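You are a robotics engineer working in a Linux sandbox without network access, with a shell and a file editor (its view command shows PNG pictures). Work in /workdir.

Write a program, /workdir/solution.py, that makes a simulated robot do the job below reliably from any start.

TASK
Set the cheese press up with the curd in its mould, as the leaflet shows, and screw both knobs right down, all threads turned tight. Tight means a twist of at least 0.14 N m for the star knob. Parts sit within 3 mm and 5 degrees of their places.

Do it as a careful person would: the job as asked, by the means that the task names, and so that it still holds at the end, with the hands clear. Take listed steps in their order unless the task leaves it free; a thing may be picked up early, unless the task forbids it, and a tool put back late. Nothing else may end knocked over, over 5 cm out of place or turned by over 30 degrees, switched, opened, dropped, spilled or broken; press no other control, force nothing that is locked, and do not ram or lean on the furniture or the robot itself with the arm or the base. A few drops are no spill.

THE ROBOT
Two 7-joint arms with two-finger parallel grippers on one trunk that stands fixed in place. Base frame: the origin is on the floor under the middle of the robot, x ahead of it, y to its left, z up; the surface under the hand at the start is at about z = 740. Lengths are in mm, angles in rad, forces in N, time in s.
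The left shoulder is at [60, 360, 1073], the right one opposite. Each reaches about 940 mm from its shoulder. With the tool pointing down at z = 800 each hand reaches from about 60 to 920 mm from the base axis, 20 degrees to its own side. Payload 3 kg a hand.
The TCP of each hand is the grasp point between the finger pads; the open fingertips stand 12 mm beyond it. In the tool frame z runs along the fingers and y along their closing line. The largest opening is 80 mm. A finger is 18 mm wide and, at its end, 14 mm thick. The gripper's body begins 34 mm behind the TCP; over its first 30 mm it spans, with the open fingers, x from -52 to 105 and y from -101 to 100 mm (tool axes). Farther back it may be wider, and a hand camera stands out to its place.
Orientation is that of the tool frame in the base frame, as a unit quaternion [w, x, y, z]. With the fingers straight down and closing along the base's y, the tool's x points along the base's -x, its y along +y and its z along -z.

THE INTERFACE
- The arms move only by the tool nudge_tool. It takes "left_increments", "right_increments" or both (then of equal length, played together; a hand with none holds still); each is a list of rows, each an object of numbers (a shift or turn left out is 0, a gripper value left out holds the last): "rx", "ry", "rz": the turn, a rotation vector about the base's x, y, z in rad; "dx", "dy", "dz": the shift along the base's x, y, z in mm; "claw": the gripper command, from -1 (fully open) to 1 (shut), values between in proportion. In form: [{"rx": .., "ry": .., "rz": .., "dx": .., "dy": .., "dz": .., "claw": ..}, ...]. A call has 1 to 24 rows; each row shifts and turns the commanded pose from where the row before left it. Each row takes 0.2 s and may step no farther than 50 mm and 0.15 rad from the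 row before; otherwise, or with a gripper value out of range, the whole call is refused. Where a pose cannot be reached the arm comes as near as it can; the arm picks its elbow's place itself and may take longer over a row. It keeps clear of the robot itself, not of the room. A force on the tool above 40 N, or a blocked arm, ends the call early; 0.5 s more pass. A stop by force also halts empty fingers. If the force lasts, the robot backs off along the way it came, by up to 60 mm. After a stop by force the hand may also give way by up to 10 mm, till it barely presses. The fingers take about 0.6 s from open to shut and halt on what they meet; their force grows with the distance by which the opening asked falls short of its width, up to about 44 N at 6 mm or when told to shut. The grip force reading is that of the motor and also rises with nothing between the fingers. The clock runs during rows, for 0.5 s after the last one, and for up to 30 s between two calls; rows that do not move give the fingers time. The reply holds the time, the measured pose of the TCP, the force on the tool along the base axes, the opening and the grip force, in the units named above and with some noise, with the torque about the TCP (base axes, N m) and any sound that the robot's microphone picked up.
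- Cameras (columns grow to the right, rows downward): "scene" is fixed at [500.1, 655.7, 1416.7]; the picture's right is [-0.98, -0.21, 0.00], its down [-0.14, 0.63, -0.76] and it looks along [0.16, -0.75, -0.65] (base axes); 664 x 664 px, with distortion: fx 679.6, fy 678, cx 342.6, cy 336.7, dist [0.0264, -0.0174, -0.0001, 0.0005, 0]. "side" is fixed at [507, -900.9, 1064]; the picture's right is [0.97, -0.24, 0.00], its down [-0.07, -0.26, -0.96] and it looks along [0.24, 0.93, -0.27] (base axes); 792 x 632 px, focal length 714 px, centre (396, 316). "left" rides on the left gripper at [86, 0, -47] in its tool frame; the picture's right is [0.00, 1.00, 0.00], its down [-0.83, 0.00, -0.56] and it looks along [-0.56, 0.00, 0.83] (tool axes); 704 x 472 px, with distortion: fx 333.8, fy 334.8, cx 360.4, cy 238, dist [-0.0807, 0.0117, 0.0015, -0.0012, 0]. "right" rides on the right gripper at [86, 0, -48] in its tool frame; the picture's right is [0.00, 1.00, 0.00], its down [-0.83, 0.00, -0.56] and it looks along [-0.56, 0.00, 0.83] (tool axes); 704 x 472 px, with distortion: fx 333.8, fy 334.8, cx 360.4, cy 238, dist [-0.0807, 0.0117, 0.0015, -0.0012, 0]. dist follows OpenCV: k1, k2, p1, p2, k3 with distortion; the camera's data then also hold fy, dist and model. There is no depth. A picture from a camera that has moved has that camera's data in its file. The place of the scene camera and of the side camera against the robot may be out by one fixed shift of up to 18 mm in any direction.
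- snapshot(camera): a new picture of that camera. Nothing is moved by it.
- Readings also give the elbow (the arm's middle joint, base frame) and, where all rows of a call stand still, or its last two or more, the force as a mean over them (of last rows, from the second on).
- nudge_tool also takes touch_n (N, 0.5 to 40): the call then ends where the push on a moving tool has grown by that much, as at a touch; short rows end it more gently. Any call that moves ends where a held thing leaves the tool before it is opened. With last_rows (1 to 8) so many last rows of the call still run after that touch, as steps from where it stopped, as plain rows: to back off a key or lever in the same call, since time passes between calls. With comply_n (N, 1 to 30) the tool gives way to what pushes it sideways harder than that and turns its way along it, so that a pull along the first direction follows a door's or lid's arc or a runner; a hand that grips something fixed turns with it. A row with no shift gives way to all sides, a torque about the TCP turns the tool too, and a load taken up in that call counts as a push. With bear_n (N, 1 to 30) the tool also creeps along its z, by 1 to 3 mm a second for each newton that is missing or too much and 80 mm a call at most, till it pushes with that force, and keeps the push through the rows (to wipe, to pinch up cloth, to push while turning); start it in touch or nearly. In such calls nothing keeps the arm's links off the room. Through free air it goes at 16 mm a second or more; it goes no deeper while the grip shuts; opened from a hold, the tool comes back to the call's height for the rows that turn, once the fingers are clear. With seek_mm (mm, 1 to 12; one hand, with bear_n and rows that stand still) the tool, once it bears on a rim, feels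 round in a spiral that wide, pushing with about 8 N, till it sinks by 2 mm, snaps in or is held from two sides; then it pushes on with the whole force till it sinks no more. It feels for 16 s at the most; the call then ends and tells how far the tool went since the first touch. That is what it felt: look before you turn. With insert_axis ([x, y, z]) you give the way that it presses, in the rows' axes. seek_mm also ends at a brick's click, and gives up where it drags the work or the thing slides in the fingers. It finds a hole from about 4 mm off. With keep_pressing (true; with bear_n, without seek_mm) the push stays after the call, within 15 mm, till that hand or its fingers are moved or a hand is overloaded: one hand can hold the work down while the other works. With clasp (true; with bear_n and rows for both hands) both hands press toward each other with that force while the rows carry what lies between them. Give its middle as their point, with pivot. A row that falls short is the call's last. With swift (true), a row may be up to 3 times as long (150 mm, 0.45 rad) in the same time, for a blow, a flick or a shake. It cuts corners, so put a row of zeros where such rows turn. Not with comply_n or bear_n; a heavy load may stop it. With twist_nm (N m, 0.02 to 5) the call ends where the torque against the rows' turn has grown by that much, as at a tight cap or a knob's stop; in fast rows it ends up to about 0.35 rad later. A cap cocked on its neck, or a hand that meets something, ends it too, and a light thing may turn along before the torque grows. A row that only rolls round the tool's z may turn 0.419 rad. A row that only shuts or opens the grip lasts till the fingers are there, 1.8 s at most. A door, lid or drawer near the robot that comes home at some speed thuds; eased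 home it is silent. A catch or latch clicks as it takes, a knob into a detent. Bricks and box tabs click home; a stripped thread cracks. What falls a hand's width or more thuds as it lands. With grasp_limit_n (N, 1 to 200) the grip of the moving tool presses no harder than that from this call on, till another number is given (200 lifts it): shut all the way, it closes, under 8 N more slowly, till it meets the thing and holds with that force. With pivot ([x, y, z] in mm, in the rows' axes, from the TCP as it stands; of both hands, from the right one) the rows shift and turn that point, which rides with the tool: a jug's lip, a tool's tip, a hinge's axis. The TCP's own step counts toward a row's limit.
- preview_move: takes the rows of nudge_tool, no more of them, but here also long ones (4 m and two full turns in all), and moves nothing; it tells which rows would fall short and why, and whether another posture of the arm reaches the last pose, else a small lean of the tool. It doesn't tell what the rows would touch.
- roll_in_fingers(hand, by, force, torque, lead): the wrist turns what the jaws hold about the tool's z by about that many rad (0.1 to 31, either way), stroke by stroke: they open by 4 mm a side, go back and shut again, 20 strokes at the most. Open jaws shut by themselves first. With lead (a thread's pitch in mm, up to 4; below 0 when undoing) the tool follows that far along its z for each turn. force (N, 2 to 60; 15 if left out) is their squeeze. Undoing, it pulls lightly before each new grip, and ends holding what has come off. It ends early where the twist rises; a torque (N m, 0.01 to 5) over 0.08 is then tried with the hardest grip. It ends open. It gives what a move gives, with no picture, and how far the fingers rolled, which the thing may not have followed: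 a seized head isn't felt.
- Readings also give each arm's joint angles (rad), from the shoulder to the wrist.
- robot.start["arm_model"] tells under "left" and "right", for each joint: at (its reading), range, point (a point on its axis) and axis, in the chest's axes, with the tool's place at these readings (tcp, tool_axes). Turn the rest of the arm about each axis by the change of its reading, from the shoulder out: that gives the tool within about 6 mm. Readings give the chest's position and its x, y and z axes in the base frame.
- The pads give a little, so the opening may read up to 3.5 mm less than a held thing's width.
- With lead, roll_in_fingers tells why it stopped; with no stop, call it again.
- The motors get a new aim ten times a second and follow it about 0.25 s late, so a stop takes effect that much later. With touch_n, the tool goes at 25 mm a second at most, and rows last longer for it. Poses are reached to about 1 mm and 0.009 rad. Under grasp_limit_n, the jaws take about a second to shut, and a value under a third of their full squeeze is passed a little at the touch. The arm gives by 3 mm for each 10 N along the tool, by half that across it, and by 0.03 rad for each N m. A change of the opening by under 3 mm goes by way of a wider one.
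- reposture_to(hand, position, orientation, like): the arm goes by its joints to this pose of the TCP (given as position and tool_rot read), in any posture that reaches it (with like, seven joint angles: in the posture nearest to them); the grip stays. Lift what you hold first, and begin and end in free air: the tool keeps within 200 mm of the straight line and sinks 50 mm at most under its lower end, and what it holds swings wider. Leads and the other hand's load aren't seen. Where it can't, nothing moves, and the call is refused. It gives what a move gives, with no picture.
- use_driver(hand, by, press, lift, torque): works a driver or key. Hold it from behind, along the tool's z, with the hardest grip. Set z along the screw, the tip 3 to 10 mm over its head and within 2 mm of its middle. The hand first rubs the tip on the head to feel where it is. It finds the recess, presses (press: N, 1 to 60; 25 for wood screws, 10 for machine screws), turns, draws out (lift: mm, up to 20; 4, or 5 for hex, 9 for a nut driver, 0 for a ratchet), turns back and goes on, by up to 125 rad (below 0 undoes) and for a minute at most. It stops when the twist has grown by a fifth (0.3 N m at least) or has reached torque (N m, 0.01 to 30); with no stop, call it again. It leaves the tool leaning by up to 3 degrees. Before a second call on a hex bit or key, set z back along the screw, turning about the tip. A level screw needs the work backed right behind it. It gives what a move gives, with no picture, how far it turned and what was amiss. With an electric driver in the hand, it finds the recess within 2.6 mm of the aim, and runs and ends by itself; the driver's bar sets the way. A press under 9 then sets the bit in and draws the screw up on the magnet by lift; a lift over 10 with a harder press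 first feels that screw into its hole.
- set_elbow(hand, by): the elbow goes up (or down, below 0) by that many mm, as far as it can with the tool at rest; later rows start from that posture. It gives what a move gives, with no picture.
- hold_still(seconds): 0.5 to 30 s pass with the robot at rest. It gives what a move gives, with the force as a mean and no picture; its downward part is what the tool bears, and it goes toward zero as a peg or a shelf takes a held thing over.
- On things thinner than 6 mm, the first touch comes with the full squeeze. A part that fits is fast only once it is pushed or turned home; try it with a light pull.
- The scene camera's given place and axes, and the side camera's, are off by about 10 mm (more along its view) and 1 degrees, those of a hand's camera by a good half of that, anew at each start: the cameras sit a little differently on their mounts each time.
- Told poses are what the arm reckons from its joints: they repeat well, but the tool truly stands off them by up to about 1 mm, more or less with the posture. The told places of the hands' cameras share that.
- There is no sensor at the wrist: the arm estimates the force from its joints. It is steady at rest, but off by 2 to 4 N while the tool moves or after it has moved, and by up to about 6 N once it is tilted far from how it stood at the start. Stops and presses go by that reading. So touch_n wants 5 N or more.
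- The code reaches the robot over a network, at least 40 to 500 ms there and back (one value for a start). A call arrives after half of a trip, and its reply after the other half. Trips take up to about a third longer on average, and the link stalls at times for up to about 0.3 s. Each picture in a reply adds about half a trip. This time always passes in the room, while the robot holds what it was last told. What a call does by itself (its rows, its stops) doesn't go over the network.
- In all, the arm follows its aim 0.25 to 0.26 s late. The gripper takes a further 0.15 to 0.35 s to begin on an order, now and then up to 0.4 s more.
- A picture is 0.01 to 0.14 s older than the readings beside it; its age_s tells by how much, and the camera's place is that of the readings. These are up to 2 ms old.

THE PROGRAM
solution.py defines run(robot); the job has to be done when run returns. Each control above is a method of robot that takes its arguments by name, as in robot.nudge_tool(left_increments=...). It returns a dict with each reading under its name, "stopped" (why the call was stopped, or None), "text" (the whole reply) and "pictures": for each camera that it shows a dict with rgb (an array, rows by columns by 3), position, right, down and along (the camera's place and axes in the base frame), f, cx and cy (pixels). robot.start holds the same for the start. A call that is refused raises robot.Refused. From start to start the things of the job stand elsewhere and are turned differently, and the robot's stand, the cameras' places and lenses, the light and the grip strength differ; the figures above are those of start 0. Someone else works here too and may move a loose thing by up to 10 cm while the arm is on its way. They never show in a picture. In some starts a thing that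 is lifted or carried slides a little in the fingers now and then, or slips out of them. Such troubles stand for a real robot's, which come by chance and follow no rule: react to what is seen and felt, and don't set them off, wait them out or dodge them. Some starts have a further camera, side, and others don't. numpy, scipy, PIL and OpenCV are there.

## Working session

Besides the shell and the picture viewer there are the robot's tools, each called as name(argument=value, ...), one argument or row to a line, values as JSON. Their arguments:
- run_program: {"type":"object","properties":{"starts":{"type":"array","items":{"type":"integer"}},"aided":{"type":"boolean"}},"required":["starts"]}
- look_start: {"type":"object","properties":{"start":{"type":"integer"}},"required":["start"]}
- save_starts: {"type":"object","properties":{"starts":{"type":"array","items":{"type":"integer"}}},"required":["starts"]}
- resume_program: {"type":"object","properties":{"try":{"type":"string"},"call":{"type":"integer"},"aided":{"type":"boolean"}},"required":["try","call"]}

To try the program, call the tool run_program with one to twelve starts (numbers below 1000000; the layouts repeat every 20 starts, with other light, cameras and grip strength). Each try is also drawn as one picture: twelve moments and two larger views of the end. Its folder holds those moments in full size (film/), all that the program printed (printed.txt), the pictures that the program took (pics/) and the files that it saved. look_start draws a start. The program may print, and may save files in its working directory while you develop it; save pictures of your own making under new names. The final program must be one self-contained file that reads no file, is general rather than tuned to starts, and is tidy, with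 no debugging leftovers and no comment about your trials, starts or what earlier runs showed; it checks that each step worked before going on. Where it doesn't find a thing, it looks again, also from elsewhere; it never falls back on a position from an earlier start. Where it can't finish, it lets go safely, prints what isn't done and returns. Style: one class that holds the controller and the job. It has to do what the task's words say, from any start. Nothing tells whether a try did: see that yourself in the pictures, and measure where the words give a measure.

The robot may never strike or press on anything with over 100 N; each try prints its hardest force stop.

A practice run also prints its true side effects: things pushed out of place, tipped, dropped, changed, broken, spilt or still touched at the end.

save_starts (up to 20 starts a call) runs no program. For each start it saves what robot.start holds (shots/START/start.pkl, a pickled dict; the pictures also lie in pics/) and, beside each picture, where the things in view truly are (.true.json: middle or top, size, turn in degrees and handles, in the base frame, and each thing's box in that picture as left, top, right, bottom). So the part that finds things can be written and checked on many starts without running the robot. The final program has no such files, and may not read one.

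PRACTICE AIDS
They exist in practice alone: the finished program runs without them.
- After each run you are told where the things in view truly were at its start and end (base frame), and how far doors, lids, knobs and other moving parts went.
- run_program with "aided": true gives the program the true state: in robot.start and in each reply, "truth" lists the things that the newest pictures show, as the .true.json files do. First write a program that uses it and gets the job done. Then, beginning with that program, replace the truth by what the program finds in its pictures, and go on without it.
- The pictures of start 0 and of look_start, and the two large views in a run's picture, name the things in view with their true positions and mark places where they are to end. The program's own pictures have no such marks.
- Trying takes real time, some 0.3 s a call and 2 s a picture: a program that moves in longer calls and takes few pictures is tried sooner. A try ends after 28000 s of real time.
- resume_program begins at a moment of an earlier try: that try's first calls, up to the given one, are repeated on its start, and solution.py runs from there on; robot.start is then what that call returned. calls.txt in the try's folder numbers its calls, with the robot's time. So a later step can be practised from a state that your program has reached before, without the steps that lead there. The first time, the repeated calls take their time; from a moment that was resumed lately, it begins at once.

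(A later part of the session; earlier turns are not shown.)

run_program(
  starts=[174,176,160,163,165,170,171,172,178,179,161,167],
)

```text
start 174: the program ran to its end; ended at 1881 s after 938 calls; force stops 0; side effects: none; picture: runs/029_start174/film.png
truly, at the start (base frame, mm): cheese press base middle [767.0, 158.0, 843.0], turned -93.0 degrees; whey tray middle [835.0, 508.0, 757.0], turned 87.0 degrees; cheese mould middle [809.0, 339.0, 780.0], turned -68.0 degrees; fresh curd middle [649.0, 522.0, 772.0], turned -85.0 degrees; cheese follower middle [584.0, 234.0, 754.0], turned -33.0 degrees; pusher block middle [615.0, 142.0, 757.0], turned 122.0 degrees; oak pressure bar middle [887.0, -175.0, 756.0], turned 81.0 degrees; red cross bar middle [563.0, 8.0, 746.0], turned -74.0 degrees; press spring middle [819.0, -118.0, 763.0], turned 167.0 degrees; brass collar middle [877.0, 59.0, 744.0], turned -143.0 degrees; press spring middle [656.0, -29.0, 763.0], turned 19.0 degrees; brass collar middle [665.0, -274.0, 744.0], turned 125.0 degrees; star knob middle [622.0, -130.0, 757.0], turned 2.0 degrees; star knob middle [794.0, -190.0, 757.0], turned -158.0 degrees; cheese mould board middle [730.0, 447.0, 744.0], turned -85.0 degrees; press spring board middle [750.0, -115.0, 750.0], turned -90.0 degrees
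truly, at the end (base frame, mm): cheese press base middle [780.0, 209.0, 843.0], turned 171.0 degrees; whey tray middle [782.0, 219.0, 773.0], turned 171.0 degrees; cheese mould middle [780.0, 208.0, 800.0], turned -106.0 degrees; fresh curd middle [779.0, 208.0, 792.0], turned -134.0 degrees; cheese follower middle [780.0, 207.0, 830.0], turned -62.0 degrees; pusher block middle [780.0, 207.0, 841.0], turned 103.0 degrees; oak pressure bar middle [780.0, 208.0, 868.0], turned 171.0 degrees; red cross bar middle [780.0, 208.0, 913.0], turned -9.0 degrees; press spring middle [700.0, 220.0, 892.0], turned -122.0 degrees; brass collar middle [859.0, 197.0, 923.0], turned -92.0 degrees; press spring middle [860.0, 197.0, 892.0], turned -60.0 degrees; brass collar middle [701.0, 221.0, 923.0], turned -24.0 degrees; star knob middle [701.0, 220.0, 939.0], turned 21.0 degrees; star knob middle [859.0, 197.0, 939.0], turned 94.0 degrees; orange t-shirt middle [671.0, 711.0, 751.0], its own corners (two of the hem, then the upper outer ends) [[790.0, 735.0, 753.0], [788.0, 669.0, 749.0], [702.0, 641.0, 749.0], [703.0, 784.0, 751.0]], the middle of its top edge [796.0, 714.0, 748.0], 27% lying open; cheese mould board middle [730.0, 447.0, 744.0], turned -85.0 degrees
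The press is set up and both knobs are tight.

start 176: the program ran to its end; ended at 1715 s after 844 calls; force stops 0; side effects: none; picture: runs/029_start176/film.png
truly, at the start (base frame, mm): cheese press base middle [782.0, -47.0, 843.0], turned -82.0 degrees; whey tray middle [819.0, 261.0, 757.0], turned 80.0 degrees; cheese mould middle [773.0, 137.0, 780.0], turned -22.0 degrees; fresh curd middle [675.0, 312.0, 772.0], turned -90.0 degrees; cheese follower middle [606.0, 96.0, 758.0], turned 56.0 degrees; pusher block middle [680.0, 207.0, 765.0], turned 166.0 degrees; oak pressure bar middle [847.0, -315.0, 757.0], turned -92.0 degrees; red cross bar middle [782.0, -313.0, 754.0], turned -92.0 degrees; press spring middle [673.0, 56.0, 755.0], turned 164.0 degrees; brass collar middle [635.0, -61.0, 744.0], turned -170.0 degrees; press spring middle [620.0, -10.0, 755.0], turned 88.0 degrees; brass collar middle [614.0, -161.0, 744.0], turned 165.0 degrees; star knob middle [627.0, -253.0, 757.0], turned -113.0 degrees; star knob middle [606.0, -408.0, 750.0], turned 125.0 degrees; cheese mould board middle [750.0, 230.0, 744.0], turned -90.0 degrees; press spring board middle [747.0, -312.0, 750.0], turned -92.0 degrees
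truly, at the end (base frame, mm): cheese press base middle [782.0, -46.0, 843.0], turned -81.0 degrees; whey tray middle [772.0, -48.0, 773.0], turned -82.0 degrees; cheese mould middle [783.0, -47.0, 800.0], turned -104.0 degrees; fresh curd middle [782.0, -46.0, 792.0], turned -101.0 degrees; cheese follower middle [783.0, -47.0, 830.0], turned 144.0 degrees; pusher block middle [783.0, -47.0, 841.0], turned 118.0 degrees; oak pressure bar middle [783.0, -47.0, 868.0], turned -81.0 degrees; red cross bar middle [782.0, -46.0, 913.0], turned -82.0 degrees; press spring middle [771.0, 32.0, 892.0], turned 133.0 degrees; brass collar middle [771.0, 32.0, 923.0], turned 28.0 degrees; press spring middle [795.0, -125.0, 892.0], turned -14.0 degrees; brass collar middle [795.0, -126.0, 923.0], turned -27.0 degrees; star knob middle [770.0, 33.0, 939.0], turned 44.0 degrees; star knob middle [794.0, -126.0, 939.0], turned -141.0 degrees; orange t-shirt middle [671.0, 511.0, 751.0], its own corners (two of the hem, then the upper outer ends) [[790.0, 535.0, 753.0], [788.0, 469.0, 749.0], [702.0, 441.0, 749.0], [703.0, 584.0, 751.0]], the middle of its top edge [796.0, 514.0, 748.0], 27% lying open
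The press is set up and both knobs are tight.

start 160: the program ran to its end; ended at 1682 s after 853 calls; force stops 0; side effects: none; picture: runs/029_start160/film.png
truly, at the start (base frame, mm): cheese press base middle [603.0, -19.0, 843.0], turned 90.0 degrees; whey tray middle [799.0, 290.0, 757.0], turned -92.0 degrees; cheese mould middle [858.0, 148.0, 780.0], turned 25.0 degrees; fresh curd middle [676.0, 321.0, 772.0], turned -92.0 degrees; cheese follower middle [568.0, 177.0, 754.0], turned -90.0 degrees; pusher block middle [797.0, 57.0, 757.0], turned -50.0 degrees; oak pressure bar middle [922.0, -325.0, 755.0], turned -175.0 degrees; red cross bar middle [785.0, -315.0, 754.0], turned -90.0 degrees; press spring middle [836.0, -440.0, 755.0], turned -116.0 degrees; brass collar middle [672.0, -203.0, 752.0], turned -93.0 degrees; press spring middle [565.0, -230.0, 755.0], turned 175.0 degrees; brass collar middle [718.0, -263.0, 752.0], turned 156.0 degrees; star knob middle [570.0, -176.0, 749.0], turned -163.0 degrees; star knob middle [611.0, -274.0, 750.0], turned 174.0 degrees; cheese mould board middle [749.0, 237.0, 744.0], turned -92.0 degrees; press spring board middle [750.0, -315.0, 750.0], turned -90.0 degrees
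truly, at the end (base frame, mm): cheese press base middle [603.0, -18.0, 843.0], turned 89.0 degrees; whey tray middle [613.0, -18.0, 773.0], turned 89.0 degrees; cheese mould middle [602.0, -18.0, 800.0], turned 145.0 degrees; fresh curd middle [601.0, -17.0, 792.0], turned -142.0 degrees; cheese follower middle [602.0, -17.0, 830.0], turned -121.0 degrees; pusher block middle [601.0, -17.0, 841.0], turned -41.0 degrees; oak pressure bar middle [603.0, -19.0, 868.0], turned -90.0 degrees; red cross bar middle [603.0, -19.0, 913.0], turned 90.0 degrees; press spring middle [604.0, 62.0, 892.0], turned 134.0 degrees; brass collar middle [602.0, -98.0, 923.0], turned 176.0 degrees; press spring middle [603.0, -98.0, 892.0], turned 155.0 degrees; brass collar middle [604.0, 61.0, 923.0], turned 147.0 degrees; star knob middle [602.0, -98.0, 939.0], turned -61.0 degrees; star knob middle [604.0, 62.0, 939.0], turned -110.0 degrees; orange t-shirt middle [671.0, 511.0, 751.0], its own corners (two of the hem, then the upper outer ends) [[790.0, 535.0, 753.0], [788.0, 469.0, 749.0], [702.0, 441.0, 749.0], [703.0, 584.0, 751.0]], the middle of its top edge [796.0, 514.0, 748.0], 27% lying open
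Setback: the right arm was stopped: stopped in row 6 (right hand): the held thing left the tool; the commanded pose is now the measured one
Setback: the oak bar is not where it was
Setback: the red bar is not where it was
The press is set up and both knobs are tight.

start 163: the program ran to its end; ended at 2010 s after 950 calls; force stops 0; side effects: none; picture: runs/029_start163/film.png
truly, at the start (base frame, mm): cheese press base middle [772.0, -96.0, 843.0], turned -89.0 degrees; whey tray middle [898.0, 260.0, 755.0], turned 102.0 degrees; cheese mould middle [766.0, 143.0, 780.0], turned -9.0 degrees; fresh curd middle [568.0, 304.0, 764.0], turned 74.0 degrees; cheese follower middle [587.0, 17.0, 754.0], turned -153.0 degrees; pusher block middle [604.0, 160.0, 762.0], turned -50.0 degrees; oak pressure bar middle [919.0, -434.0, 755.0], turned -147.0 degrees; red cross bar middle [785.0, -367.0, 754.0], turned -90.0 degrees; press spring middle [557.0, -328.0, 755.0], turned 67.0 degrees; brass collar middle [564.0, -281.0, 744.0], turned 110.0 degrees; press spring middle [553.0, -110.0, 755.0], turned 147.0 degrees; brass collar middle [697.0, -521.0, 744.0], turned -107.0 degrees; star knob middle [601.0, -214.0, 749.0], turned -147.0 degrees; star knob middle [635.0, -385.0, 757.0], turned -36.0 degrees; cheese mould board middle [746.0, 206.0, 744.0], turned -92.0 degrees; press spring board middle [750.0, -367.0, 750.0], turned -90.0 degrees
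truly, at the end (base frame, mm): cheese press base middle [771.0, -96.0, 843.0], turned -88.0 degrees; whey tray middle [761.0, -98.0, 773.0], turned -89.0 degrees; cheese mould middle [771.0, -98.0, 800.0], turned -27.0 degrees; fresh curd middle [771.0, -99.0, 792.0], turned -25.0 degrees; cheese follower middle [770.0, -98.0, 830.0], turned -141.0 degrees; pusher block middle [771.0, -98.0, 841.0], turned 73.0 degrees; oak pressure bar middle [771.0, -96.0, 868.0], turned -88.0 degrees; red cross bar middle [771.0, -95.0, 913.0], turned 91.0 degrees; press spring middle [773.0, -175.0, 892.0], turned 130.0 degrees; brass collar middle [768.0, -16.0, 923.0], turned -81.0 degrees; press spring middle [769.0, -16.0, 892.0], turned -61.0 degrees; brass collar middle [773.0, -176.0, 923.0], turned -45.0 degrees; star knob middle [769.0, -16.0, 939.0], turned -5.0 degrees; star knob middle [773.0, -176.0, 939.0], turned -17.0 degrees; orange t-shirt middle [670.0, 461.0, 751.0], its own corners (two of the hem, then the upper outer ends) [[790.0, 485.0, 753.0], [788.0, 420.0, 749.0], [702.0, 391.0, 749.0], [703.0, 534.0, 751.0]], the middle of its top edge [795.0, 464.0, 748.0], 27% lying open; press spring board middle [750.0, -367.0, 750.0], turned -90.0 degrees
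Setback: the curd is not where it was
The press is set up and both knobs are tight.

start 165: the program ran to its end; ended at 1506 s after 897 calls; force stops 0; side effects: none; picture: runs/029_start165/film.png
truly, at the start (base frame, mm): cheese press base middle [695.0, -115.0, 843.0], turned 36.0 degrees; whey tray middle [812.0, 215.0, 757.0], turned 0.0 degrees; cheese mould middle [843.0, 92.0, 780.0], turned 26.0 degrees; fresh curd middle [660.0, 235.0, 772.0], turned -85.0 degrees; cheese follower middle [694.0, 87.0, 762.0], turned -82.0 degrees; pusher block middle [598.0, 151.0, 757.0], turned 159.0 degrees; oak pressure bar middle [852.0, -410.0, 757.0], turned -90.0 degrees; red cross bar middle [787.0, -410.0, 754.0], turned -90.0 degrees; press spring middle [678.0, -485.0, 763.0], turned -11.0 degrees; brass collar middle [746.0, -552.0, 744.0], turned 71.0 degrees; press spring middle [797.0, -560.0, 755.0], turned -87.0 degrees; brass collar middle [560.0, -515.0, 744.0], turned 157.0 degrees; star knob middle [734.0, -273.0, 749.0], turned -80.0 degrees; star knob middle [578.0, -406.0, 749.0], turned -83.0 degrees; cheese mould board middle [741.0, 159.0, 744.0], turned -85.0 degrees; press spring board middle [752.0, -410.0, 750.0], turned -90.0 degrees
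truly, at the end (base frame, mm): cheese press base middle [695.0, -114.0, 843.0], turned 35.0 degrees; whey tray middle [702.0, -124.0, 773.0], turned 36.0 degrees; cheese mould middle [696.0, -115.0, 800.0], turned -109.0 degrees; fresh curd middle [696.0, -115.0, 792.0], turned 100.0 degrees; cheese follower middle [696.0, -115.0, 830.0], turned 153.0 degrees; pusher block middle [695.0, -115.0, 841.0], turned 114.0 degrees; oak pressure bar middle [695.0, -114.0, 868.0], turned -145.0 degrees; red cross bar middle [695.0, -115.0, 913.0], turned 35.0 degrees; press spring middle [630.0, -160.0, 892.0], turned 26.0 degrees; brass collar middle [760.0, -68.0, 923.0], turned 167.0 degrees; press spring middle [760.0, -67.0, 892.0], turned 26.0 degrees; brass collar middle [630.0, -161.0, 923.0], turned -167.0 degrees; star knob middle [630.0, -160.0, 939.0], turned -14.0 degrees; star knob middle [760.0, -68.0, 939.0], turned -65.0 degrees; orange t-shirt middle [670.0, 411.0, 751.0], its own corners (two of the hem, then the upper outer ends) [[790.0, 435.0, 753.0], [788.0, 370.0, 749.0], [702.0, 341.0, 749.0], [703.0, 484.0, 751.0]], the middle of its top edge [795.0, 414.0, 748.0], 27% lying open; press spring board middle [753.0, -408.0, 750.0], turned -91.0 degrees
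Setback: the tray is not where it was
Setback: the tray is not where it was
Setback: the spring is not where it was
The press is set up and both knobs are tight.

start 170: the program ran to its end; ended at 1587 s after 847 calls; force stops 0; side effects: none; picture: runs/029_start170/film.png
truly, at the start (base frame, mm): cheese press base middle [778.0, 21.0, 843.0], turned 89.0 degrees; whey tray middle [887.0, 377.0, 756.0], turned -159.0 degrees; cheese mould middle [855.0, 222.0, 780.0], turned -30.0 degrees; fresh curd middle [578.0, 306.0, 764.0], turned 149.0 degrees; cheese follower middle [588.0, 87.0, 754.0], turned -158.0 degrees; pusher block middle [584.0, 166.0, 757.0], turned 16.0 degrees; oak pressure bar middle [592.0, -207.0, 753.0], turned 98.0 degrees; red cross bar middle [675.0, -428.0, 746.0], turned -24.0 degrees; press spring middle [690.0, -172.0, 763.0], turned -9.0 degrees; brass collar middle [710.0, -249.0, 752.0], turned 30.0 degrees; press spring middle [778.0, -173.0, 763.0], turned 100.0 degrees; brass collar middle [612.0, -66.0, 744.0], turned 19.0 degrees; star knob middle [660.0, -225.0, 757.0], turned -90.0 degrees; star knob middle [793.0, -278.0, 757.0], turned 100.0 degrees; cheese mould board middle [752.0, 299.0, 744.0], turned -89.0 degrees; press spring board middle [750.0, -265.0, 750.0], turned -90.0 degrees
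truly, at the end (base frame, mm): cheese press base middle [798.0, 52.0, 846.0], turned 136.0 degrees; whey tray middle [804.0, 60.0, 776.0], turned 137.0 degrees; cheese mould middle [797.0, 51.0, 803.0], turned -41.0 degrees; fresh curd middle [795.0, 52.0, 794.0], turned -149.0 degrees; cheese follower middle [798.0, 50.0, 831.0], turned -131.0 degrees; pusher block middle [798.0, 50.0, 843.0], turned 79.0 degrees; oak pressure bar middle [607.0, 2.0, 749.0], turned 150.0 degrees; red cross bar middle [675.0, -428.0, 746.0], turned -24.0 degrees; press spring middle [690.0, -172.0, 763.0], turned -9.0 degrees; brass collar middle [710.0, -249.0, 752.0], turned 30.0 degrees; press spring middle [778.0, -173.0, 763.0], turned 100.0 degrees; brass collar middle [612.0, -66.0, 744.0], turned 19.0 degrees; star knob middle [660.0, -225.0, 757.0], turned -90.0 degrees; star knob middle [793.0, -278.0, 757.0], turned 100.0 degrees; orange t-shirt middle [671.0, 561.0, 751.0], its own corners (two of the hem, then the upper outer ends) [[790.0, 585.0, 753.0], [788.0, 519.0, 749.0], [702.0, 491.0, 749.0], [703.0, 634.0, 751.0]], the middle of its top edge [796.0, 564.0, 748.0], 27% lying open
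Setback: the left hand did not get through: stopped in row 5 (left hand): the force on the tool changed by as much as was asked; the commanded pose now lies on the row's line, as far along as the tool got
Setback: the mould does not go in
Setback: the curd is not where it was
Setback: the oak bar is not where it was
Setback: the base was not where it had been
Setback: there is no place to put the oak bar
Setback: there is no place to put the oak bar
Setback: there is no place to put the oak bar
Setback: there is no place to put the oak bar
Setback: the left hand did not get through: stopped in row 5 (left hand): the force on the tool changed by as much as was asked; the commanded pose now lies on the row's line, as far along as the tool got
Setback: the left hand did not get through: stopped in row 4 (left hand): the force on the tool changed by as much as was asked; the commanded pose now lies on the row's line, as far along as the tool got
Setback: the left hand did not get through: stopped in row 4 (left hand): the force on the tool changed by as much as was asked; the commanded pose now lies on the row's line, as far along as the tool got
Setback: the left hand did not get through: stopped in row 4 (left hand): the force on the tool changed by as much as was asked; the commanded pose now lies on the row's line, as far along as the tool got
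Setback: the left hand did not get through: stopped in row 4 (left hand): the force on the tool changed by as much as was asked; the commanded pose now lies on the row's line, as far along as the tool got
Setback: the left hand did not get through: stopped in row 5 (left hand): the force on the tool changed by as much as was asked; the commanded pose now lies on the row's line, as far along as the tool got
Setback: the oak bar does not show in the fingers
Setback: the oak bar does not show in the fingers
Setback: the oak bar does not show in the fingers
Setback: the oak bar does not show in the fingers
Setback: the oak bar does not show in the fingers
Setback: the oak bar does not show in the fingers
Setback: the oak bar does not show in the fingers
Setback: the base was not where it had been
Setback: the oak bar does not show in the fingers
Not done: fit the oak bar, fit the spring, fit the spring, fit the red bar, fit the collar, fit the collar, fit the knob, fit the knob, screw a knob down, screw a knob down

start 171: the program ran to its end; ended at 5144 s after 2144 calls; force stops 0; side effects: press base on the floor; press tray on the floor; press mould on the floor; press curd on the floor; press follower on the floor; press pusher on the floor; picture: runs/029_start171/film.png
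truly, at the start (base frame, mm): cheese press base middle [785.0, -83.0, 843.0], turned 97.0 degrees; whey tray middle [906.0, 281.0, 754.0], turned 74.0 degrees; cheese mould middle [843.0, 117.0, 780.0], turned 24.0 degrees; fresh curd middle [675.0, 277.0, 772.0], turned -90.0 degrees; cheese follower middle [609.0, 156.0, 759.0], turned 144.0 degrees; pusher block middle [618.0, -178.0, 757.0], turned 144.0 degrees; oak pressure bar middle [670.0, -526.0, 749.0], turned -3.0 degrees; red cross bar middle [785.0, -365.0, 754.0], turned -90.0 degrees; press spring middle [859.0, -227.0, 755.0], turned -160.0 degrees; brass collar middle [819.0, -493.0, 744.0], turned 117.0 degrees; press spring middle [672.0, -232.0, 755.0], turned 114.0 degrees; brass collar middle [926.0, -346.0, 744.0], turned 85.0 degrees; star knob middle [566.0, -289.0, 749.0], turned -70.0 degrees; star knob middle [643.0, -374.0, 757.0], turned 145.0 degrees; press spring board middle [750.0, -365.0, 750.0], turned -90.0 degrees; cheese mould board middle [750.0, 195.0, 744.0], turned -90.0 degrees
truly, at the end (base frame, mm): cheese press base middle [322.0, -54.0, 61.0], turned 16.0 degrees; whey tray middle [374.0, 50.0, 37.0], turned -42.0 degrees; cheese mould middle [364.0, -22.0, 32.0], turned 11.0 degrees; fresh curd middle [358.0, 11.0, 30.0], turned -169.0 degrees; cheese follower middle [365.0, -26.0, 30.0], turned 12.0 degrees; pusher block middle [368.0, -38.0, 30.0], turned -168.0 degrees; oak pressure bar middle [328.0, -80.0, 46.0], turned -168.0 degrees; red cross bar middle [337.0, -119.0, 23.0], turned 11.0 degrees; press spring middle [411.0, -85.0, 24.0], turned -145.0 degrees; brass collar middle [164.0, -104.0, 4.0], turned 136.0 degrees; press spring middle [255.0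, -118.0, 42.0], turned -140.0 degrees; brass collar middle [261.0, -144.0, 26.0], turned 98.0 degrees; star knob middle [264.0, -157.0, 20.0], turned 60.0 degrees; star knob middle [733.0, -353.0, 764.0], turned -144.0 degrees; orange t-shirt middle [671.0, 461.0, 751.0], its own corners (two of the hem, then the upper outer ends) [[790.0, 485.0, 753.0], [788.0, 419.0, 749.0], [702.0, 391.0, 749.0], [703.0, 534.0, 751.0]], the middle of its top edge [796.0, 464.0, 748.0], 27% lying open; press spring board middle [747.0, -369.0, 750.0], turned -88.0 degrees
Setback: the right arm was stopped: stopped in row 8 (right hand): the held thing left the tool; the commanded pose is now the measured one
Setback: the red bar is not where it was
Setback: the right arm was stopped: stopped in row 11 (right hand): the held thing left the tool; the commanded pose is now the measured one
Setback: the knob is not where it was
Setback: the knob is not where it was
Setback: the knob is not where it was
Setback: the knob is not where it was
Setback: the knob is not where it was
Setback: the base was not where it had been
Setback: the knob is not where it was
Setback: the base was not where it had been
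Setback: the knob is not where it was
Setback: the base was not where it had been
Setback: the base was not where it had been
Setback: the base was not where it had been
Setback: the base was not where it had been
Setback: the base was not where it had been
Setback: the base was not where it had been
Setback: the base was not where it had been
Setback: the base was not where it had been
Setback: the base was not where it had been
Setback: the base was not where it had been
Setback: the base was not where it had been
Setback: the base was not where it had been
Not done: screw a knob down

start 172: the program ran to its end; ended at 1502 s after 958 calls; force stops 0; side effects: none; picture: runs/029_start172/film.png
truly, at the start (base frame, mm): cheese press base middle [753.0, -43.0, 843.0], turned 3.0 degrees; whey tray middle [857.0, 284.0, 757.0], turned -126.0 degrees; cheese mould middle [751.0, 144.0, 780.0], turned -75.0 degrees; fresh curd middle [687.0, 319.0, 772.0], turned -93.0 degrees; cheese follower middle [569.0, 329.0, 754.0], turned 165.0 degrees; pusher block middle [579.0, -118.0, 757.0], turned 30.0 degrees; oak pressure bar middle [911.0, -354.0, 755.0], turned -161.0 degrees; red cross bar middle [785.0, -315.0, 754.0], turned -90.0 degrees; press spring middle [563.0, 52.0, 755.0], turned -84.0 degrees; brass collar middle [703.0, -475.0, 744.0], turned -62.0 degrees; press spring middle [549.0, -190.0, 755.0], turned -135.0 degrees; brass collar middle [801.0, -455.0, 744.0], turned -175.0 degrees; star knob middle [679.0, -207.0, 757.0], turned 175.0 degrees; star knob middle [673.0, -263.0, 757.0], turned 168.0 degrees; cheese mould board middle [757.0, 233.0, 744.0], turned -93.0 degrees; press spring board middle [750.0,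 -315.0, 750.0], turned -90.0 degrees
truly, at the end (base frame, mm): cheese press base middle [755.0, -42.0, 843.0], turned 0.0 degrees; whey tray middle [756.0, -53.0, 773.0], turned 0.0 degrees; cheese mould middle [756.0, -43.0, 800.0], turned 75.0 degrees; fresh curd middle [757.0, -43.0, 792.0], turned 57.0 degrees; cheese follower middle [756.0, -43.0, 830.0], turned -134.0 degrees; pusher block middle [756.0, -43.0, 841.0], turned 47.0 degrees; oak pressure bar middle [755.0, -42.0, 868.0], turned -179.0 degrees; red cross bar middle [756.0, -41.0, 913.0], turned -179.0 degrees; press spring middle [675.0, -42.0, 892.0], turned -74.0 degrees; brass collar middle [836.0, -41.0, 923.0], turned 148.0 degrees; press spring middle [835.0, -41.0, 892.0], turned 35.0 degrees; brass collar middle [675.0, -43.0, 923.0], turned -65.0 degrees; star knob middle [675.0, -43.0, 939.0], turned 111.0 degrees; star knob middle [835.0, -41.0, 939.0], turned -20.0 degrees; orange t-shirt middle [671.0, 511.0, 751.0], its own corners (two of the hem, then the upper outer ends) [[790.0, 535.0, 753.0], [788.0, 469.0, 749.0], [702.0, 441.0, 749.0], [703.0, 584.0, 751.0]], the middle of its top edge [796.0, 514.0, 748.0], 27% lying open
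Setback: the left arm was stopped: stopped in row 24 (left hand): the held thing left the tool; the commanded pose is now the measured one
Setback: the follower is not where it was
The press is set up and both knobs are tight.

start 178: the program ran to its end; ended at 1530 s after 840 calls; force stops 0; side effects: none; picture: runs/029_start178/film.png
truly, at the start (base frame, mm): cheese press base middle [680.0, -106.0, 843.0], turned 167.0 degrees; whey tray middle [846.0, 229.0, 757.0], turned 87.0 degrees; cheese mould middle [734.0, 45.0, 780.0], turned -54.0 degrees; fresh curd middle [680.0, 222.0, 772.0], turned -90.0 degrees; cheese follower middle [601.0, 100.0, 754.0], turned -110.0 degrees; pusher block middle [629.0, -256.0, 757.0], turned -109.0 degrees; oak pressure bar middle [889.0, -510.0, 756.0], turned -111.0 degrees; red cross bar middle [669.0, -574.0, 746.0], turned -178.0 degrees; press spring middle [787.0, -518.0, 763.0], turned -177.0 degrees; brass collar middle [671.0, -421.0, 752.0], turned 116.0 degrees; press spring middle [884.0, -205.0, 755.0], turned 95.0 degrees; brass collar middle [648.0, -469.0, 752.0], turned -126.0 degrees; star knob middle [568.0, -256.0, 749.0], turned 18.0 degrees; star knob middle [565.0, -352.0, 749.0], turned 166.0 degrees; press spring board middle [757.0, -413.0, 750.0], turned -92.0 degrees
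truly, at the end (base frame, mm): cheese press base middle [679.0, -106.0, 843.0], turned 167.0 degrees; whey tray middle [683.0, -95.0, 773.0], turned 167.0 degrees; cheese mould middle [681.0, -105.0, 800.0], turned -147.0 degrees; fresh curd middle [682.0, -104.0, 792.0], turned 116.0 degrees; cheese follower middle [681.0, -105.0, 830.0], turned -133.0 degrees; pusher block middle [681.0, -104.0, 841.0], turned -102.0 degrees; oak pressure bar middle [680.0, -106.0, 868.0], turned -13.0 degrees; red cross bar middle [679.0, -106.0, 913.0], turned 166.0 degrees; press spring middle [601.0, -88.0, 892.0], turned 92.0 degrees; brass collar middle [757.0, -124.0, 923.0], turned 132.0 degrees; press spring middle [757.0, -124.0, 892.0], turned 162.0 degrees; brass collar middle [601.0, -88.0, 923.0], turned -89.0 degrees; star knob middle [757.0, -124.0, 939.0], turned 46.0 degrees; star knob middle [602.0, -88.0, 939.0], turned 176.0 degrees; orange t-shirt middle [670.0, 411.0, 751.0], its own corners (two of the hem, then the upper outer ends) [[790.0, 435.0, 753.0], [788.0, 370.0, 749.0], [702.0, 341.0, 749.0], [703.0, 484.0, 751.0]], the middle of its top edge [795.0, 414.0, 748.0], 27% lying open; press spring board middle [757.0, -413.0, 750.0], turned -92.0 degrees
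Setback: the spring is not where it was
The press is set up and both knobs are tight.

start 179: the program ran to its end; ended at 1393 s after 818 calls; force stops 0; side effects: none; picture: runs/029_start179/film.png
truly, at the start (base frame, mm): cheese press base middle [759.0, 12.0, 843.0], turned 64.0 degrees; whey tray middle [914.0, 300.0, 754.0], turned 91.0 degrees; cheese mould middle [701.0, 202.0, 780.0], turned 47.0 degrees; fresh curd middle [675.0, 377.0, 772.0], turned -90.0 degrees; cheese follower middle [599.0, 282.0, 758.0], turned -4.0 degrees; pusher block middle [590.0, 62.0, 757.0], turned -76.0 degrees; oak pressure bar middle [893.0, -350.0, 754.0], turned 91.0 degrees; red cross bar middle [785.0, -265.0, 754.0], turned -90.0 degrees; press spring middle [611.0, -102.0, 755.0], turned 111.0 degrees; brass collar middle [675.0, -247.0, 752.0], turned -90.0 degrees; press spring middle [737.0, -423.0, 755.0], turned -173.0 degrees; brass collar middle [604.0, -377.0, 744.0], turned 8.0 degrees; star knob middle [570.0, -152.0, 749.0], turned -149.0 degrees; star knob middle [570.0, -286.0, 749.0], turned -109.0 degrees; press spring board middle [750.0, -265.0, 750.0], turned -90.0 degrees; cheese mould board middle [750.0, 295.0, 744.0], turned -90.0 degrees
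truly, at the end (base frame, mm): cheese press base middle [759.0, 12.0, 843.0], turned 64.0 degrees; whey tray middle [769.0, 7.0, 773.0], turned 63.0 degrees; cheese mould middle [759.0, 12.0, 800.0], turned -99.0 degrees; fresh curd middle [760.0, 13.0, 792.0], turned 114.0 degrees; cheese follower middle [760.0, 12.0, 830.0], turned -150.0 degrees; pusher block middle [760.0, 13.0, 841.0], turned 158.0 degrees; oak pressure bar middle [759.0, 11.0, 868.0], turned -116.0 degrees; red cross bar middle [759.0, 13.0, 913.0], turned -116.0 degrees; press spring middle [724.0, -60.0, 892.0], turned 125.0 degrees; brass collar middle [723.0, -60.0, 923.0], turned -76.0 degrees; press spring middle [794.0, 84.0, 892.0], turned -18.0 degrees; brass collar middle [793.0, 84.0, 923.0], turned -149.0 degrees; star knob middle [724.0, -60.0, 939.0], turned -126.0 degrees; star knob middle [794.0, 84.0, 939.0], turned 54.0 degrees; orange t-shirt middle [671.0, 561.0, 751.0], its own corners (two of the hem, then the upper outer ends) [[790.0, 585.0, 753.0], [788.0, 519.0, 749.0], [702.0, 491.0, 749.0], [703.0, 634.0, 751.0]], the middle of its top edge [796.0, 564.0, 748.0], 27% lying open
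The press is set up and both knobs are tight.

start 161: the program ran to its end; ended at 1459 s after 767 calls; force stops 0; side effects: none; picture: runs/029_start161/film.png
truly, at the start (base frame, mm): cheese press base middle [783.0, 14.0, 843.0], turned -179.0 degrees; whey tray middle [771.0, 318.0, 757.0], turned -45.0 degrees; cheese mould middle [815.0, 181.0, 780.0], turned -93.0 degrees; fresh curd middle [571.0, 251.0, 764.0], turned 115.0 degrees; cheese follower middle [578.0, -47.0, 754.0], turned 118.0 degrees; pusher block middle [689.0, -111.0, 757.0], turned 110.0 degrees; oak pressure bar middle [850.0, -315.0, 757.0], turned -90.0 degrees; red cross bar middle [785.0, -315.0, 754.0], turned -90.0 degrees; press spring middle [645.0, -22.0, 755.0], turned -15.0 degrees; brass collar middle [928.0, -303.0, 744.0], turned 11.0 degrees; press spring middle [716.0, -344.0, 763.0], turned 10.0 degrees; brass collar middle [669.0, -398.0, 752.0], turned -95.0 degrees; star knob middle [594.0, -146.0, 749.0], turned -174.0 degrees; star knob middle [576.0, -319.0, 749.0], turned -135.0 degrees; press spring board middle [750.0, -315.0, 750.0], turned -90.0 degrees; cheese mould board middle [753.0, 254.0, 744.0], turned -93.0 degrees
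truly, at the end (base frame, mm): cheese press base middle [666.0, 37.0, 843.0], turned 167.0 degrees; whey tray middle [669.0, 49.0, 773.0], turned 166.0 degrees; cheese mould middle [666.0, 39.0, 800.0], turned -135.0 degrees; fresh curd middle [666.0, 39.0, 792.0], turned 147.0 degrees; cheese follower middle [666.0, 39.0, 830.0], turned 115.0 degrees; pusher block middle [667.0, 39.0, 841.0], turned 118.0 degrees; oak pressure bar middle [667.0, 38.0, 868.0], turned 167.0 degrees; red cross bar middle [666.0, 38.0, 913.0], turned -13.0 degrees; press spring middle [744.0, 20.0, 892.0], turned 10.0 degrees; brass collar middle [745.0, 20.0, 923.0], turned 9.0 degrees; press spring middle [589.0, 56.0, 892.0], turned 46.0 degrees; brass collar middle [588.0, 55.0, 923.0], turned -78.0 degrees; star knob middle [744.0, 20.0, 939.0], turned 2.0 degrees; star knob middle [588.0, 55.0, 939.0], turned -113.0 degrees; orange t-shirt middle [670.0, 511.0, 751.0], its own corners (two of the hem, then the upper outer ends) [[790.0, 535.0, 753.0], [788.0, 470.0, 749.0], [702.0, 441.0, 749.0], [703.0, 584.0, 751.0]], the middle of its top edge [795.0, 514.0, 748.0], 27% lying open
The press is set up and both knobs are tight.

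start 167: the program ran to its end; ended at 2057 s after 908 calls; force stops 0; side effects: none; picture: runs/029_start167/film.png
truly, at the start (base frame, mm): cheese press base middle [795.0, 54.0, 843.0], turned -82.0 degrees; whey tray middle [827.0, 395.0, 757.0], turned -103.0 degrees; cheese mould middle [748.0, 233.0, 780.0], turned 106.0 degrees; fresh curd middle [675.0, 427.0, 772.0], turned -90.0 degrees; cheese follower middle [578.0, 403.0, 754.0], turned -61.0 degrees; pusher block middle [584.0, 163.0, 757.0], turned -19.0 degrees; oak pressure bar middle [792.0, -160.0, 757.0], turned 3.0 degrees; red cross bar middle [763.0, -310.0, 754.0], turned -90.0 degrees; press spring middle [603.0, 78.0, 755.0], turned -75.0 degrees; brass collar middle [826.0, -347.0, 744.0], turned 85.0 degrees; press spring middle [673.0, -378.0, 755.0], turned 19.0 degrees; brass collar middle [681.0, -261.0, 752.0], turned 89.0 degrees; star knob middle [574.0, -161.0, 749.0], turned -74.0 degrees; star knob middle [563.0, -363.0, 749.0], turned -173.0 degrees; press spring board middle [750.0, -215.0, 750.0], turned -90.0 degrees; cheese mould board middle [750.0, 345.0, 744.0], turned -90.0 degrees
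truly, at the end (base frame, mm): cheese press base middle [795.0, 54.0, 843.0], turned -82.0 degrees; whey tray middle [784.0, 52.0, 773.0], turned -83.0 degrees; cheese mould middle [782.0, 67.0, 807.0], turned 73.0 degrees; fresh curd middle [675.0, 427.0, 772.0], turned -90.0 degrees; cheese follower middle [578.0, 403.0, 754.0], turned -61.0 degrees; pusher block middle [584.0, 163.0, 757.0], turned -19.0 degrees; oak pressure bar middle [792.0, -160.0, 757.0], turned 3.0 degrees; red cross bar middle [763.0, -310.0, 754.0], turned -90.0 degrees; press spring middle [603.0, 78.0, 755.0], turned -75.0 degrees; brass collar middle [826.0, -347.0, 744.0], turned 85.0 degrees; press spring middle [673.0, -378.0, 755.0], turned 19.0 degrees; brass collar middle [681.0, -261.0, 752.0], turned 89.0 degrees; star knob middle [574.0, -161.0, 749.0], turned -74.0 degrees; star knob middle [563.0, -363.0, 749.0], turned -173.0 degrees; orange t-shirt middle [671.0, 611.0, 751.0], its own corners (two of the hem, then the upper outer ends) [[790.0, 635.0, 753.0], [788.0, 569.0, 749.0], [702.0, 541.0, 749.0], [703.0, 684.0, 751.0]], the middle of its top edge [796.0, 614.0, 748.0], 27% lying open; cheese mould board middle [750.0, 345.0, 744.0], turned -90.0 degrees
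Setback: the left arm was stopped: stopped in row 9 (left hand): the held thing left the tool; the commanded pose is now the measured one
Setback: the tray is not where it was
Setback: the left arm was stopped: stopped in row 2 (left hand): the held thing left the tool; the commanded pose is now the measured one
Setback: the tray is not where it was
Setback: the mould does not show in the fingers
Setback: the mould does not show in the fingers
Setback: the left arm was stopped: stopped in row 6 (left hand): the held thing left the tool; the commanded pose is now the measured one
Setback: the mould is not where it was
Setback: the mould is not where it was
Setback: the mould is not where it was
Setback: the mould is not where it was
Setback: the mould is not where it was
Setback: the mould is not where it was
Setback: the mould is not where it was
Setback: the mould is not where it was
Setback: the mould is not where it was
Setback: the mould is not where it was
Setback: the mould is not where it was
Not done: fit the mould, fit the curd, fit the follower, fit the pusher, fit the oak bar, fit the spring, fit the spring, fit the red bar, fit the collar, fit the collar, fit the knob, fit the knob, screw a knob down, screw a knob down
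```

```bash
cd /workdir; grep -E "==|PRINT|plan_tow|tow$|!" runs/029_start171/log.txt | sed 's/the force on the tool changed.*got//' | cut -c1-150 | sed -n '28,85p'
```

```text
[427] == ('red bar', 0) held=True t=849.3 cpu=136
[430]   ! nudge_tool stopped in row 8 (right hand): the held thing left the tool; the commanded pose is now the measured one [] [780.9, -326.3, 928.4]
[430] PRINT Setback: the right arm was stopped: stopped in row 8 (right hand): the held thing left the tool; the commanded pose is now the measured on
[430] == ('red bar', 0) held=True t=855.6 cpu=136
[432] PRINT Setback: the red bar is not where it was
[432] == ('red bar', 0) held=False t=858.5 cpu=136
[459] == ('red bar', 0) held=False t=933.0 cpu=188
[473] == ('red bar', 0) held=True t=978.7 cpu=189
[493] == ('collar', -80.0) held=False t=1016.4 cpu=192
[508] == ('collar', -80.0) held=True t=1042.2 cpu=193
[519]   ! nudge_tool stopped in row 7 (right hand):  [] [796.7, -162.7, 959.5] F [-3.1, 1.2, -0.9] w 20.5
[529] == ('collar', 80.0) held=False t=1076.4 cpu=196
[543] == ('collar', 80.0) held=True t=1100.2 cpu=197
[559] == ('knob', -80.0) held=False t=1130.0 cpu=199
[566] == ('knob', -80.0) held=False t=1143.7 cpu=200
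[580] == ('knob', -80.0) held=True t=1164.3 cpu=202
[595] == ('knob', 80.0) held=False t=1190.5 cpu=204
[719]   ! nudge_tool stopped in row 2 (right hand): the torque grew by the amount asked; the commanded pose is now the measured one [] [796.2, -163.0,
[732] == ('knob', 80.0) held=False t=1473.9 cpu=209
[746] == ('knob', 80.0) held=True t=1497.2 cpu=212
[749]   ! nudge_tool stopped in row 11 (right hand): the held thing left the tool; the commanded pose is now the measured one [] [695.5, -301.5, 891.9
[749] PRINT Setback: the right arm was stopped: stopped in row 11 (right hand): the held thing left the tool; the commanded pose is now the measured o
[749] == ('knob', 80.0) held=True t=1504.2 cpu=212
[751] PRINT Setback: the knob is not where it was
[751] == ('knob', 80.0) held=False t=1507.1 cpu=212
[812] == ('knob', 80.0) held=False t=1708.7 cpu=400
[812]     plan_tow None
[812] PRINT Setback: the knob is not where it was
[812] == ('knob', 80.0) held=False t=1708.7 cpu=436
[838] == ('knob', 80.0) held=False t=1806.6 cpu=488
[838]     plan_tow None
[838] PRINT Setback: the knob is not where it was
[838] == ('knob', 80.0) held=False t=1806.6 cpu=501
[909] == ('knob', 80.0) held=False t=2091.9 cpu=699
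[909]     plan_tow right 80.0 cost 0.3 [-114.22   29.54    0.  ][ 0.   0.  36.9]
[909]   tow
[923] == ('knob', 80.0) held=False t=2151.4 cpu=719
[929] PRINT Setback: the knob is not where it was
[929] == ('knob', 80.0) held=False t=2168.0 cpu=723
[1042] PRINT Setback: the knob is not where it was
[1042] == ('knob', 80.0) held=False t=2594.7 cpu=1046
[1069] == ('knob', 80.0) held=False t=2665.5 cpu=1089
[1069]     plan_tow left 80.0 cost 0.0 [-94.2  -71.03   0.  ][ 0.   0.  36.9]
[1069]   tow
[1083]   ! nudge_tool stopped in row 5 (left hand): the held thing left the tool; the commanded pose is now the measured one [] [545.8, -97.6, 961.8] 
[1138] PRINT Setback: the base was not where it had been
[1138] == ('knob', 80.0) held=False t=2835.9 cpu=1123
[1138]     plan_tow left 80.0 cost 0.0 [-24.13 -81.65   0.  ][ 0.  0. 29.]
[1138]   tow
[1156] == ('knob', 80.0) held=False t=2889.9 cpu=1139
[1162] PRINT Setback: the knob is not where it was
[1162] == ('knob', 80.0) held=False t=2910.3 cpu=1140
[1247] == ('knob', 80.0) held=False t=3195.4 cpu=1349
[1247]     plan_tow left 80.0 cost 0.0 [-125.77   49.39    0.  ][  0.    0.  -40.4]
[1247]   tow
[1261]   ! nudge_tool stopped in row 16 (left hand): the held thing left the tool; the commanded pose is now the measured one ['heard: thud, thud'] [4
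[1262]   ! nudge_tool None ['heard: thud, thud'] [408.2, -109.8, 960.7] F [0.0, -0.6, 0.3] w 29.9
[1317] PRINT Setback: the base was not where it had been
```

```bash
cd /workdir && grep -E "==|PRINT|plan_|tow$|!|base n|sure" runs/029_start170/log.txt | sed 's/the force on the tool changed.*got//' | cut -c1-150 | awk '/== \(.oak bar/{f=1} f' | head -75
```

```text
[394] == ('oak bar', 0) held=False t=776.2 cpu=266
[394]     plan_move oak bar left cost 8.5 lean -6 open 70 spot None
[403] PRINT Setback: the oak bar is not where it was
[403] == ('oak bar', 0) held=False t=791.6 cpu=267
[420]     sure oak bar [ 592.8 -208.7  742.3] h-81.7 t2.1 0.61 0.35 True
[420]     sure oak bar [ 588.7 -182.1  746.3] h-81.7 t2.6 0.48 0.35 True
[420]     sure oak bar [ 594.  -233.7  758.6] h-81.8 t90.4 0.34 0.33 False
[420]     sure oak bar [613.3 268.8 760.9] h-89.7 t89.5 0.30 0.42 False
[432]     sure oak bar [ 593.2 -207.5  744.5] h-81.7 t6.8 0.71 0.51 True
[432]     sure oak bar [ 597.1 -233.2  744.5] h-81.8 t6.9 0.51 0.48 True
[432]     sure oak bar [ 587.8 -243.7  760.8] h-81.3 t90.3 0.25 0.40 False
[432]     sure oak bar [ 585.7 -216.9  760.1] h-81.6 t90.2 0.24 0.39 False
[432]     sure oak bar [ 593.2 -207.5  744.5] h-81.7 t6.8 0.71 0.51 True
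[432] == ('oak bar', 0) held=False t=858.4 cpu=306
[432]     plan_move oak bar left cost 5.0 lean -12 open 70 spot None
[450] == ('oak bar', 0) held=True t=910.7 cpu=308
[455]     fit_standing base n1 0.79 [-2.5   0.32  1.54][0.1 0.1 0. ]
[459]     fit_standing base n2 0.78 [-0.57  0.   -1.01][ 0.2  0.  -0.1]
[462]     fit_standing base n3 0.69 [0.15 0.8  0.01][0.3 0.  0. ]
[465]   ! nudge_tool stopped in row 8 (left hand):  [] [776.7, 43.1, 945.9] F [0.9, 1.7, 0.8] w 39.7
[468]     fit_standing base n1 0.21 [ 2.   -0.48  0.71][ 0.  0. -0.]
[468]     fit_standing base n1 0.27 [10.98  2.74  0.48][-0.1  0.   5.5]
[468]     fit_standing base n1 0.27 [10.98  2.74  0.48][-0.1  0.   5.5]
[468]     fit_standing base n1 0.24 [ 2.44 -3.75 -0.33][-0.   0.  -0.1]
[468]     fit_standing base n1 0.31 [ 3.85  7.45 -0.1 ][-0.   0.   6.2]
[468]     fit_standing base n1 0.27 [ 4.05  0.51 -0.01][ 0.1 -0.   5. ]
[468]     fit_standing base n1 0.27 [-1.13  3.5   0.43][ 0.   0.  -3.3]
[468]     fit_standing base n1 0.34 [12.7  11.41 -0.98][-0.  -0.   4.8]
[468]     fit_standing base n1 0.31 [-5.59  5.15 -0.28][-0.  -0.  -0.8]
[468]     fit_standing base n1 0.27 [-5.04 -3.67 -0.55][-0.  -0.   4.1]
[468]     fit_standing base n1 0.27 [ 4.91 -0.83  0.23][ 0.  -0.   0.4]
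[468]     fit_standing base n1 0.26 [-6.26 -8.56  0.53][-0.  -0.  -4.6]
[468]     fit_standing base n1 0.27 [-5.09 -5.94 -0.13][-0.1  0.   4.2]
[468]     fit_standing base n1 0.26 [10.64  3.96  0.43][-0.   0.   6.3]
[468]     fit_standing base n1 0.26 [9.84 0.77 0.3 ][0.  0.  5.1]
[468]     fit_standing base n1 0.27 [ 1.16 -6.01 -0.51][-0.   0.  -0.8]
[468]     fit_standing base n1 0.23 [-0.5  -3.51  0.6 ][ 0.   0.  -3.8]
[468]     fit_standing base n1 0.29 [14.85  1.61 -0.05][ 0.  -0.   3.6]
[468]     fit_standing base n1 0.23 [ 9.91 -0.49 -0.25][ 0.  -0.   5.2]
[485]     detect_anyhow base n4 
[504]     settle base n8 [798.1  54.7 741.8] h-44.6 t0.4 0.42 0.39
[504]     settle base n8 [ 669.8 -631.2  738.7] h-0.5 t0.1 0.28 0.30
[504]     settle base n8 [ 828.  -630.9  739.6] h-0.1 t0.1 0.34 0.33
[504]     settle base n8 [ 781.9 -630.8  738.4] h0.1 t0.2 0.34 0.32
[504]     settle base n8 [ 620.1 -632.6  739.5] h-2.8 t0.1 0.28 0.30
[504]     settle base n8 [ 725.2 -662.2  740.2] h-18.4 t0.3 0.27 0.34
[504]     settle base n8 [ 699.2 -637.2  739.8] h-18.2 t0.2 0.24 0.33
[504]     settle base n8 [ 695.7 -579.7  739. ] h-45.2 t0.4 0.26 0.18
[504]     sure base [798.1  54.7 741.8] h-44.6 t0.4 0.42 0.39 True
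[504]     sure base [ 828.  -630.9  739.6] h-0.1 t0.1 0.34 0.33 False
[504]     detect_anyhow base n8 [798.1  54.7 741.8] h-44.6 t0.4 0.42 0.39; [ 828.  -630.9  739.6] h-0.1 t0.1 0.34 0.33
[504]     sure base [798.1  54.7 741.8] h-44.6 t0.4 0.42 0.39 True
[504]     sure base [ 828.  -630.9  739.6] h-0.1 t0.1 0.34 0.33 False
[524]     settle base n12 [799.2  54.7 741.2] h-44.4 t1.0 0.42 0.37
[524]     settle base n12 [ 669.8 -631.2  738.7] h-0.5 t0.1 0.28 0.30
[524]     settle base n12 [ 807.  -630.   740.5] h44.1 t0.3 0.31 0.32
[524]     settle base n12 [ 620.1 -632.6  739.5] h-2.8 t0.1 0.28 0.30
[524]     settle base n12 [ 725.2 -662.2  740.2] h-18.4 t0.3 0.27 0.34
[524]     settle base n12 [ 699.2 -637.2  739.8] h-18.2 t0.2 0.24 0.33
[524]     settle base n12 [ 778.  -630.7  741.1] h0.2 t0.2 0.33 0.33
[524]     settle base n12 [ 695.7 -579.7  739. ] h-45.2 t0.4 0.26 0.18
[524]     sure base [799.2  54.7 741.2] h-44.4 t1.0 0.42 0.37 False
[524]     sure base [ 778.  -630.7  741.1] h0.2 t0.2 0.33 0.33 False
[524]     detect_anyhow base n12 [799.2  54.7 741.2] h-44.4 t1.0 0.42 0.37; [ 778.  -630.7  741.1] h0.2 t0.2 0.33 0.33
[524]     sure base [798.1  54.7 741.8] h-44.6 t0.4 0.42 0.39 True
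[524]     sure base [ 828.  -630.9  739.6] h-0.1 t0.1 0.34 0.33 False
[524] PRINT Setback: the base was not where it had been
[524] == ('oak bar', 0) held=True t=1051.2 cpu=332
[525] PRINT Setback: there is no place to put the oak bar
[525] == ('oak bar', 0) held=True t=1057.4 cpu=332
[526] PRINT Setback: there is no place to put the oak bar
[526] == ('oak bar', 0) held=True t=1059.2 cpu=333
[527] PRINT Setback: there is no place to put the oak bar
[527] == ('oak bar', 0) held=True t=1060.9 cpu=333
[528] PRINT Setback: there is no place to put the oak bar
```

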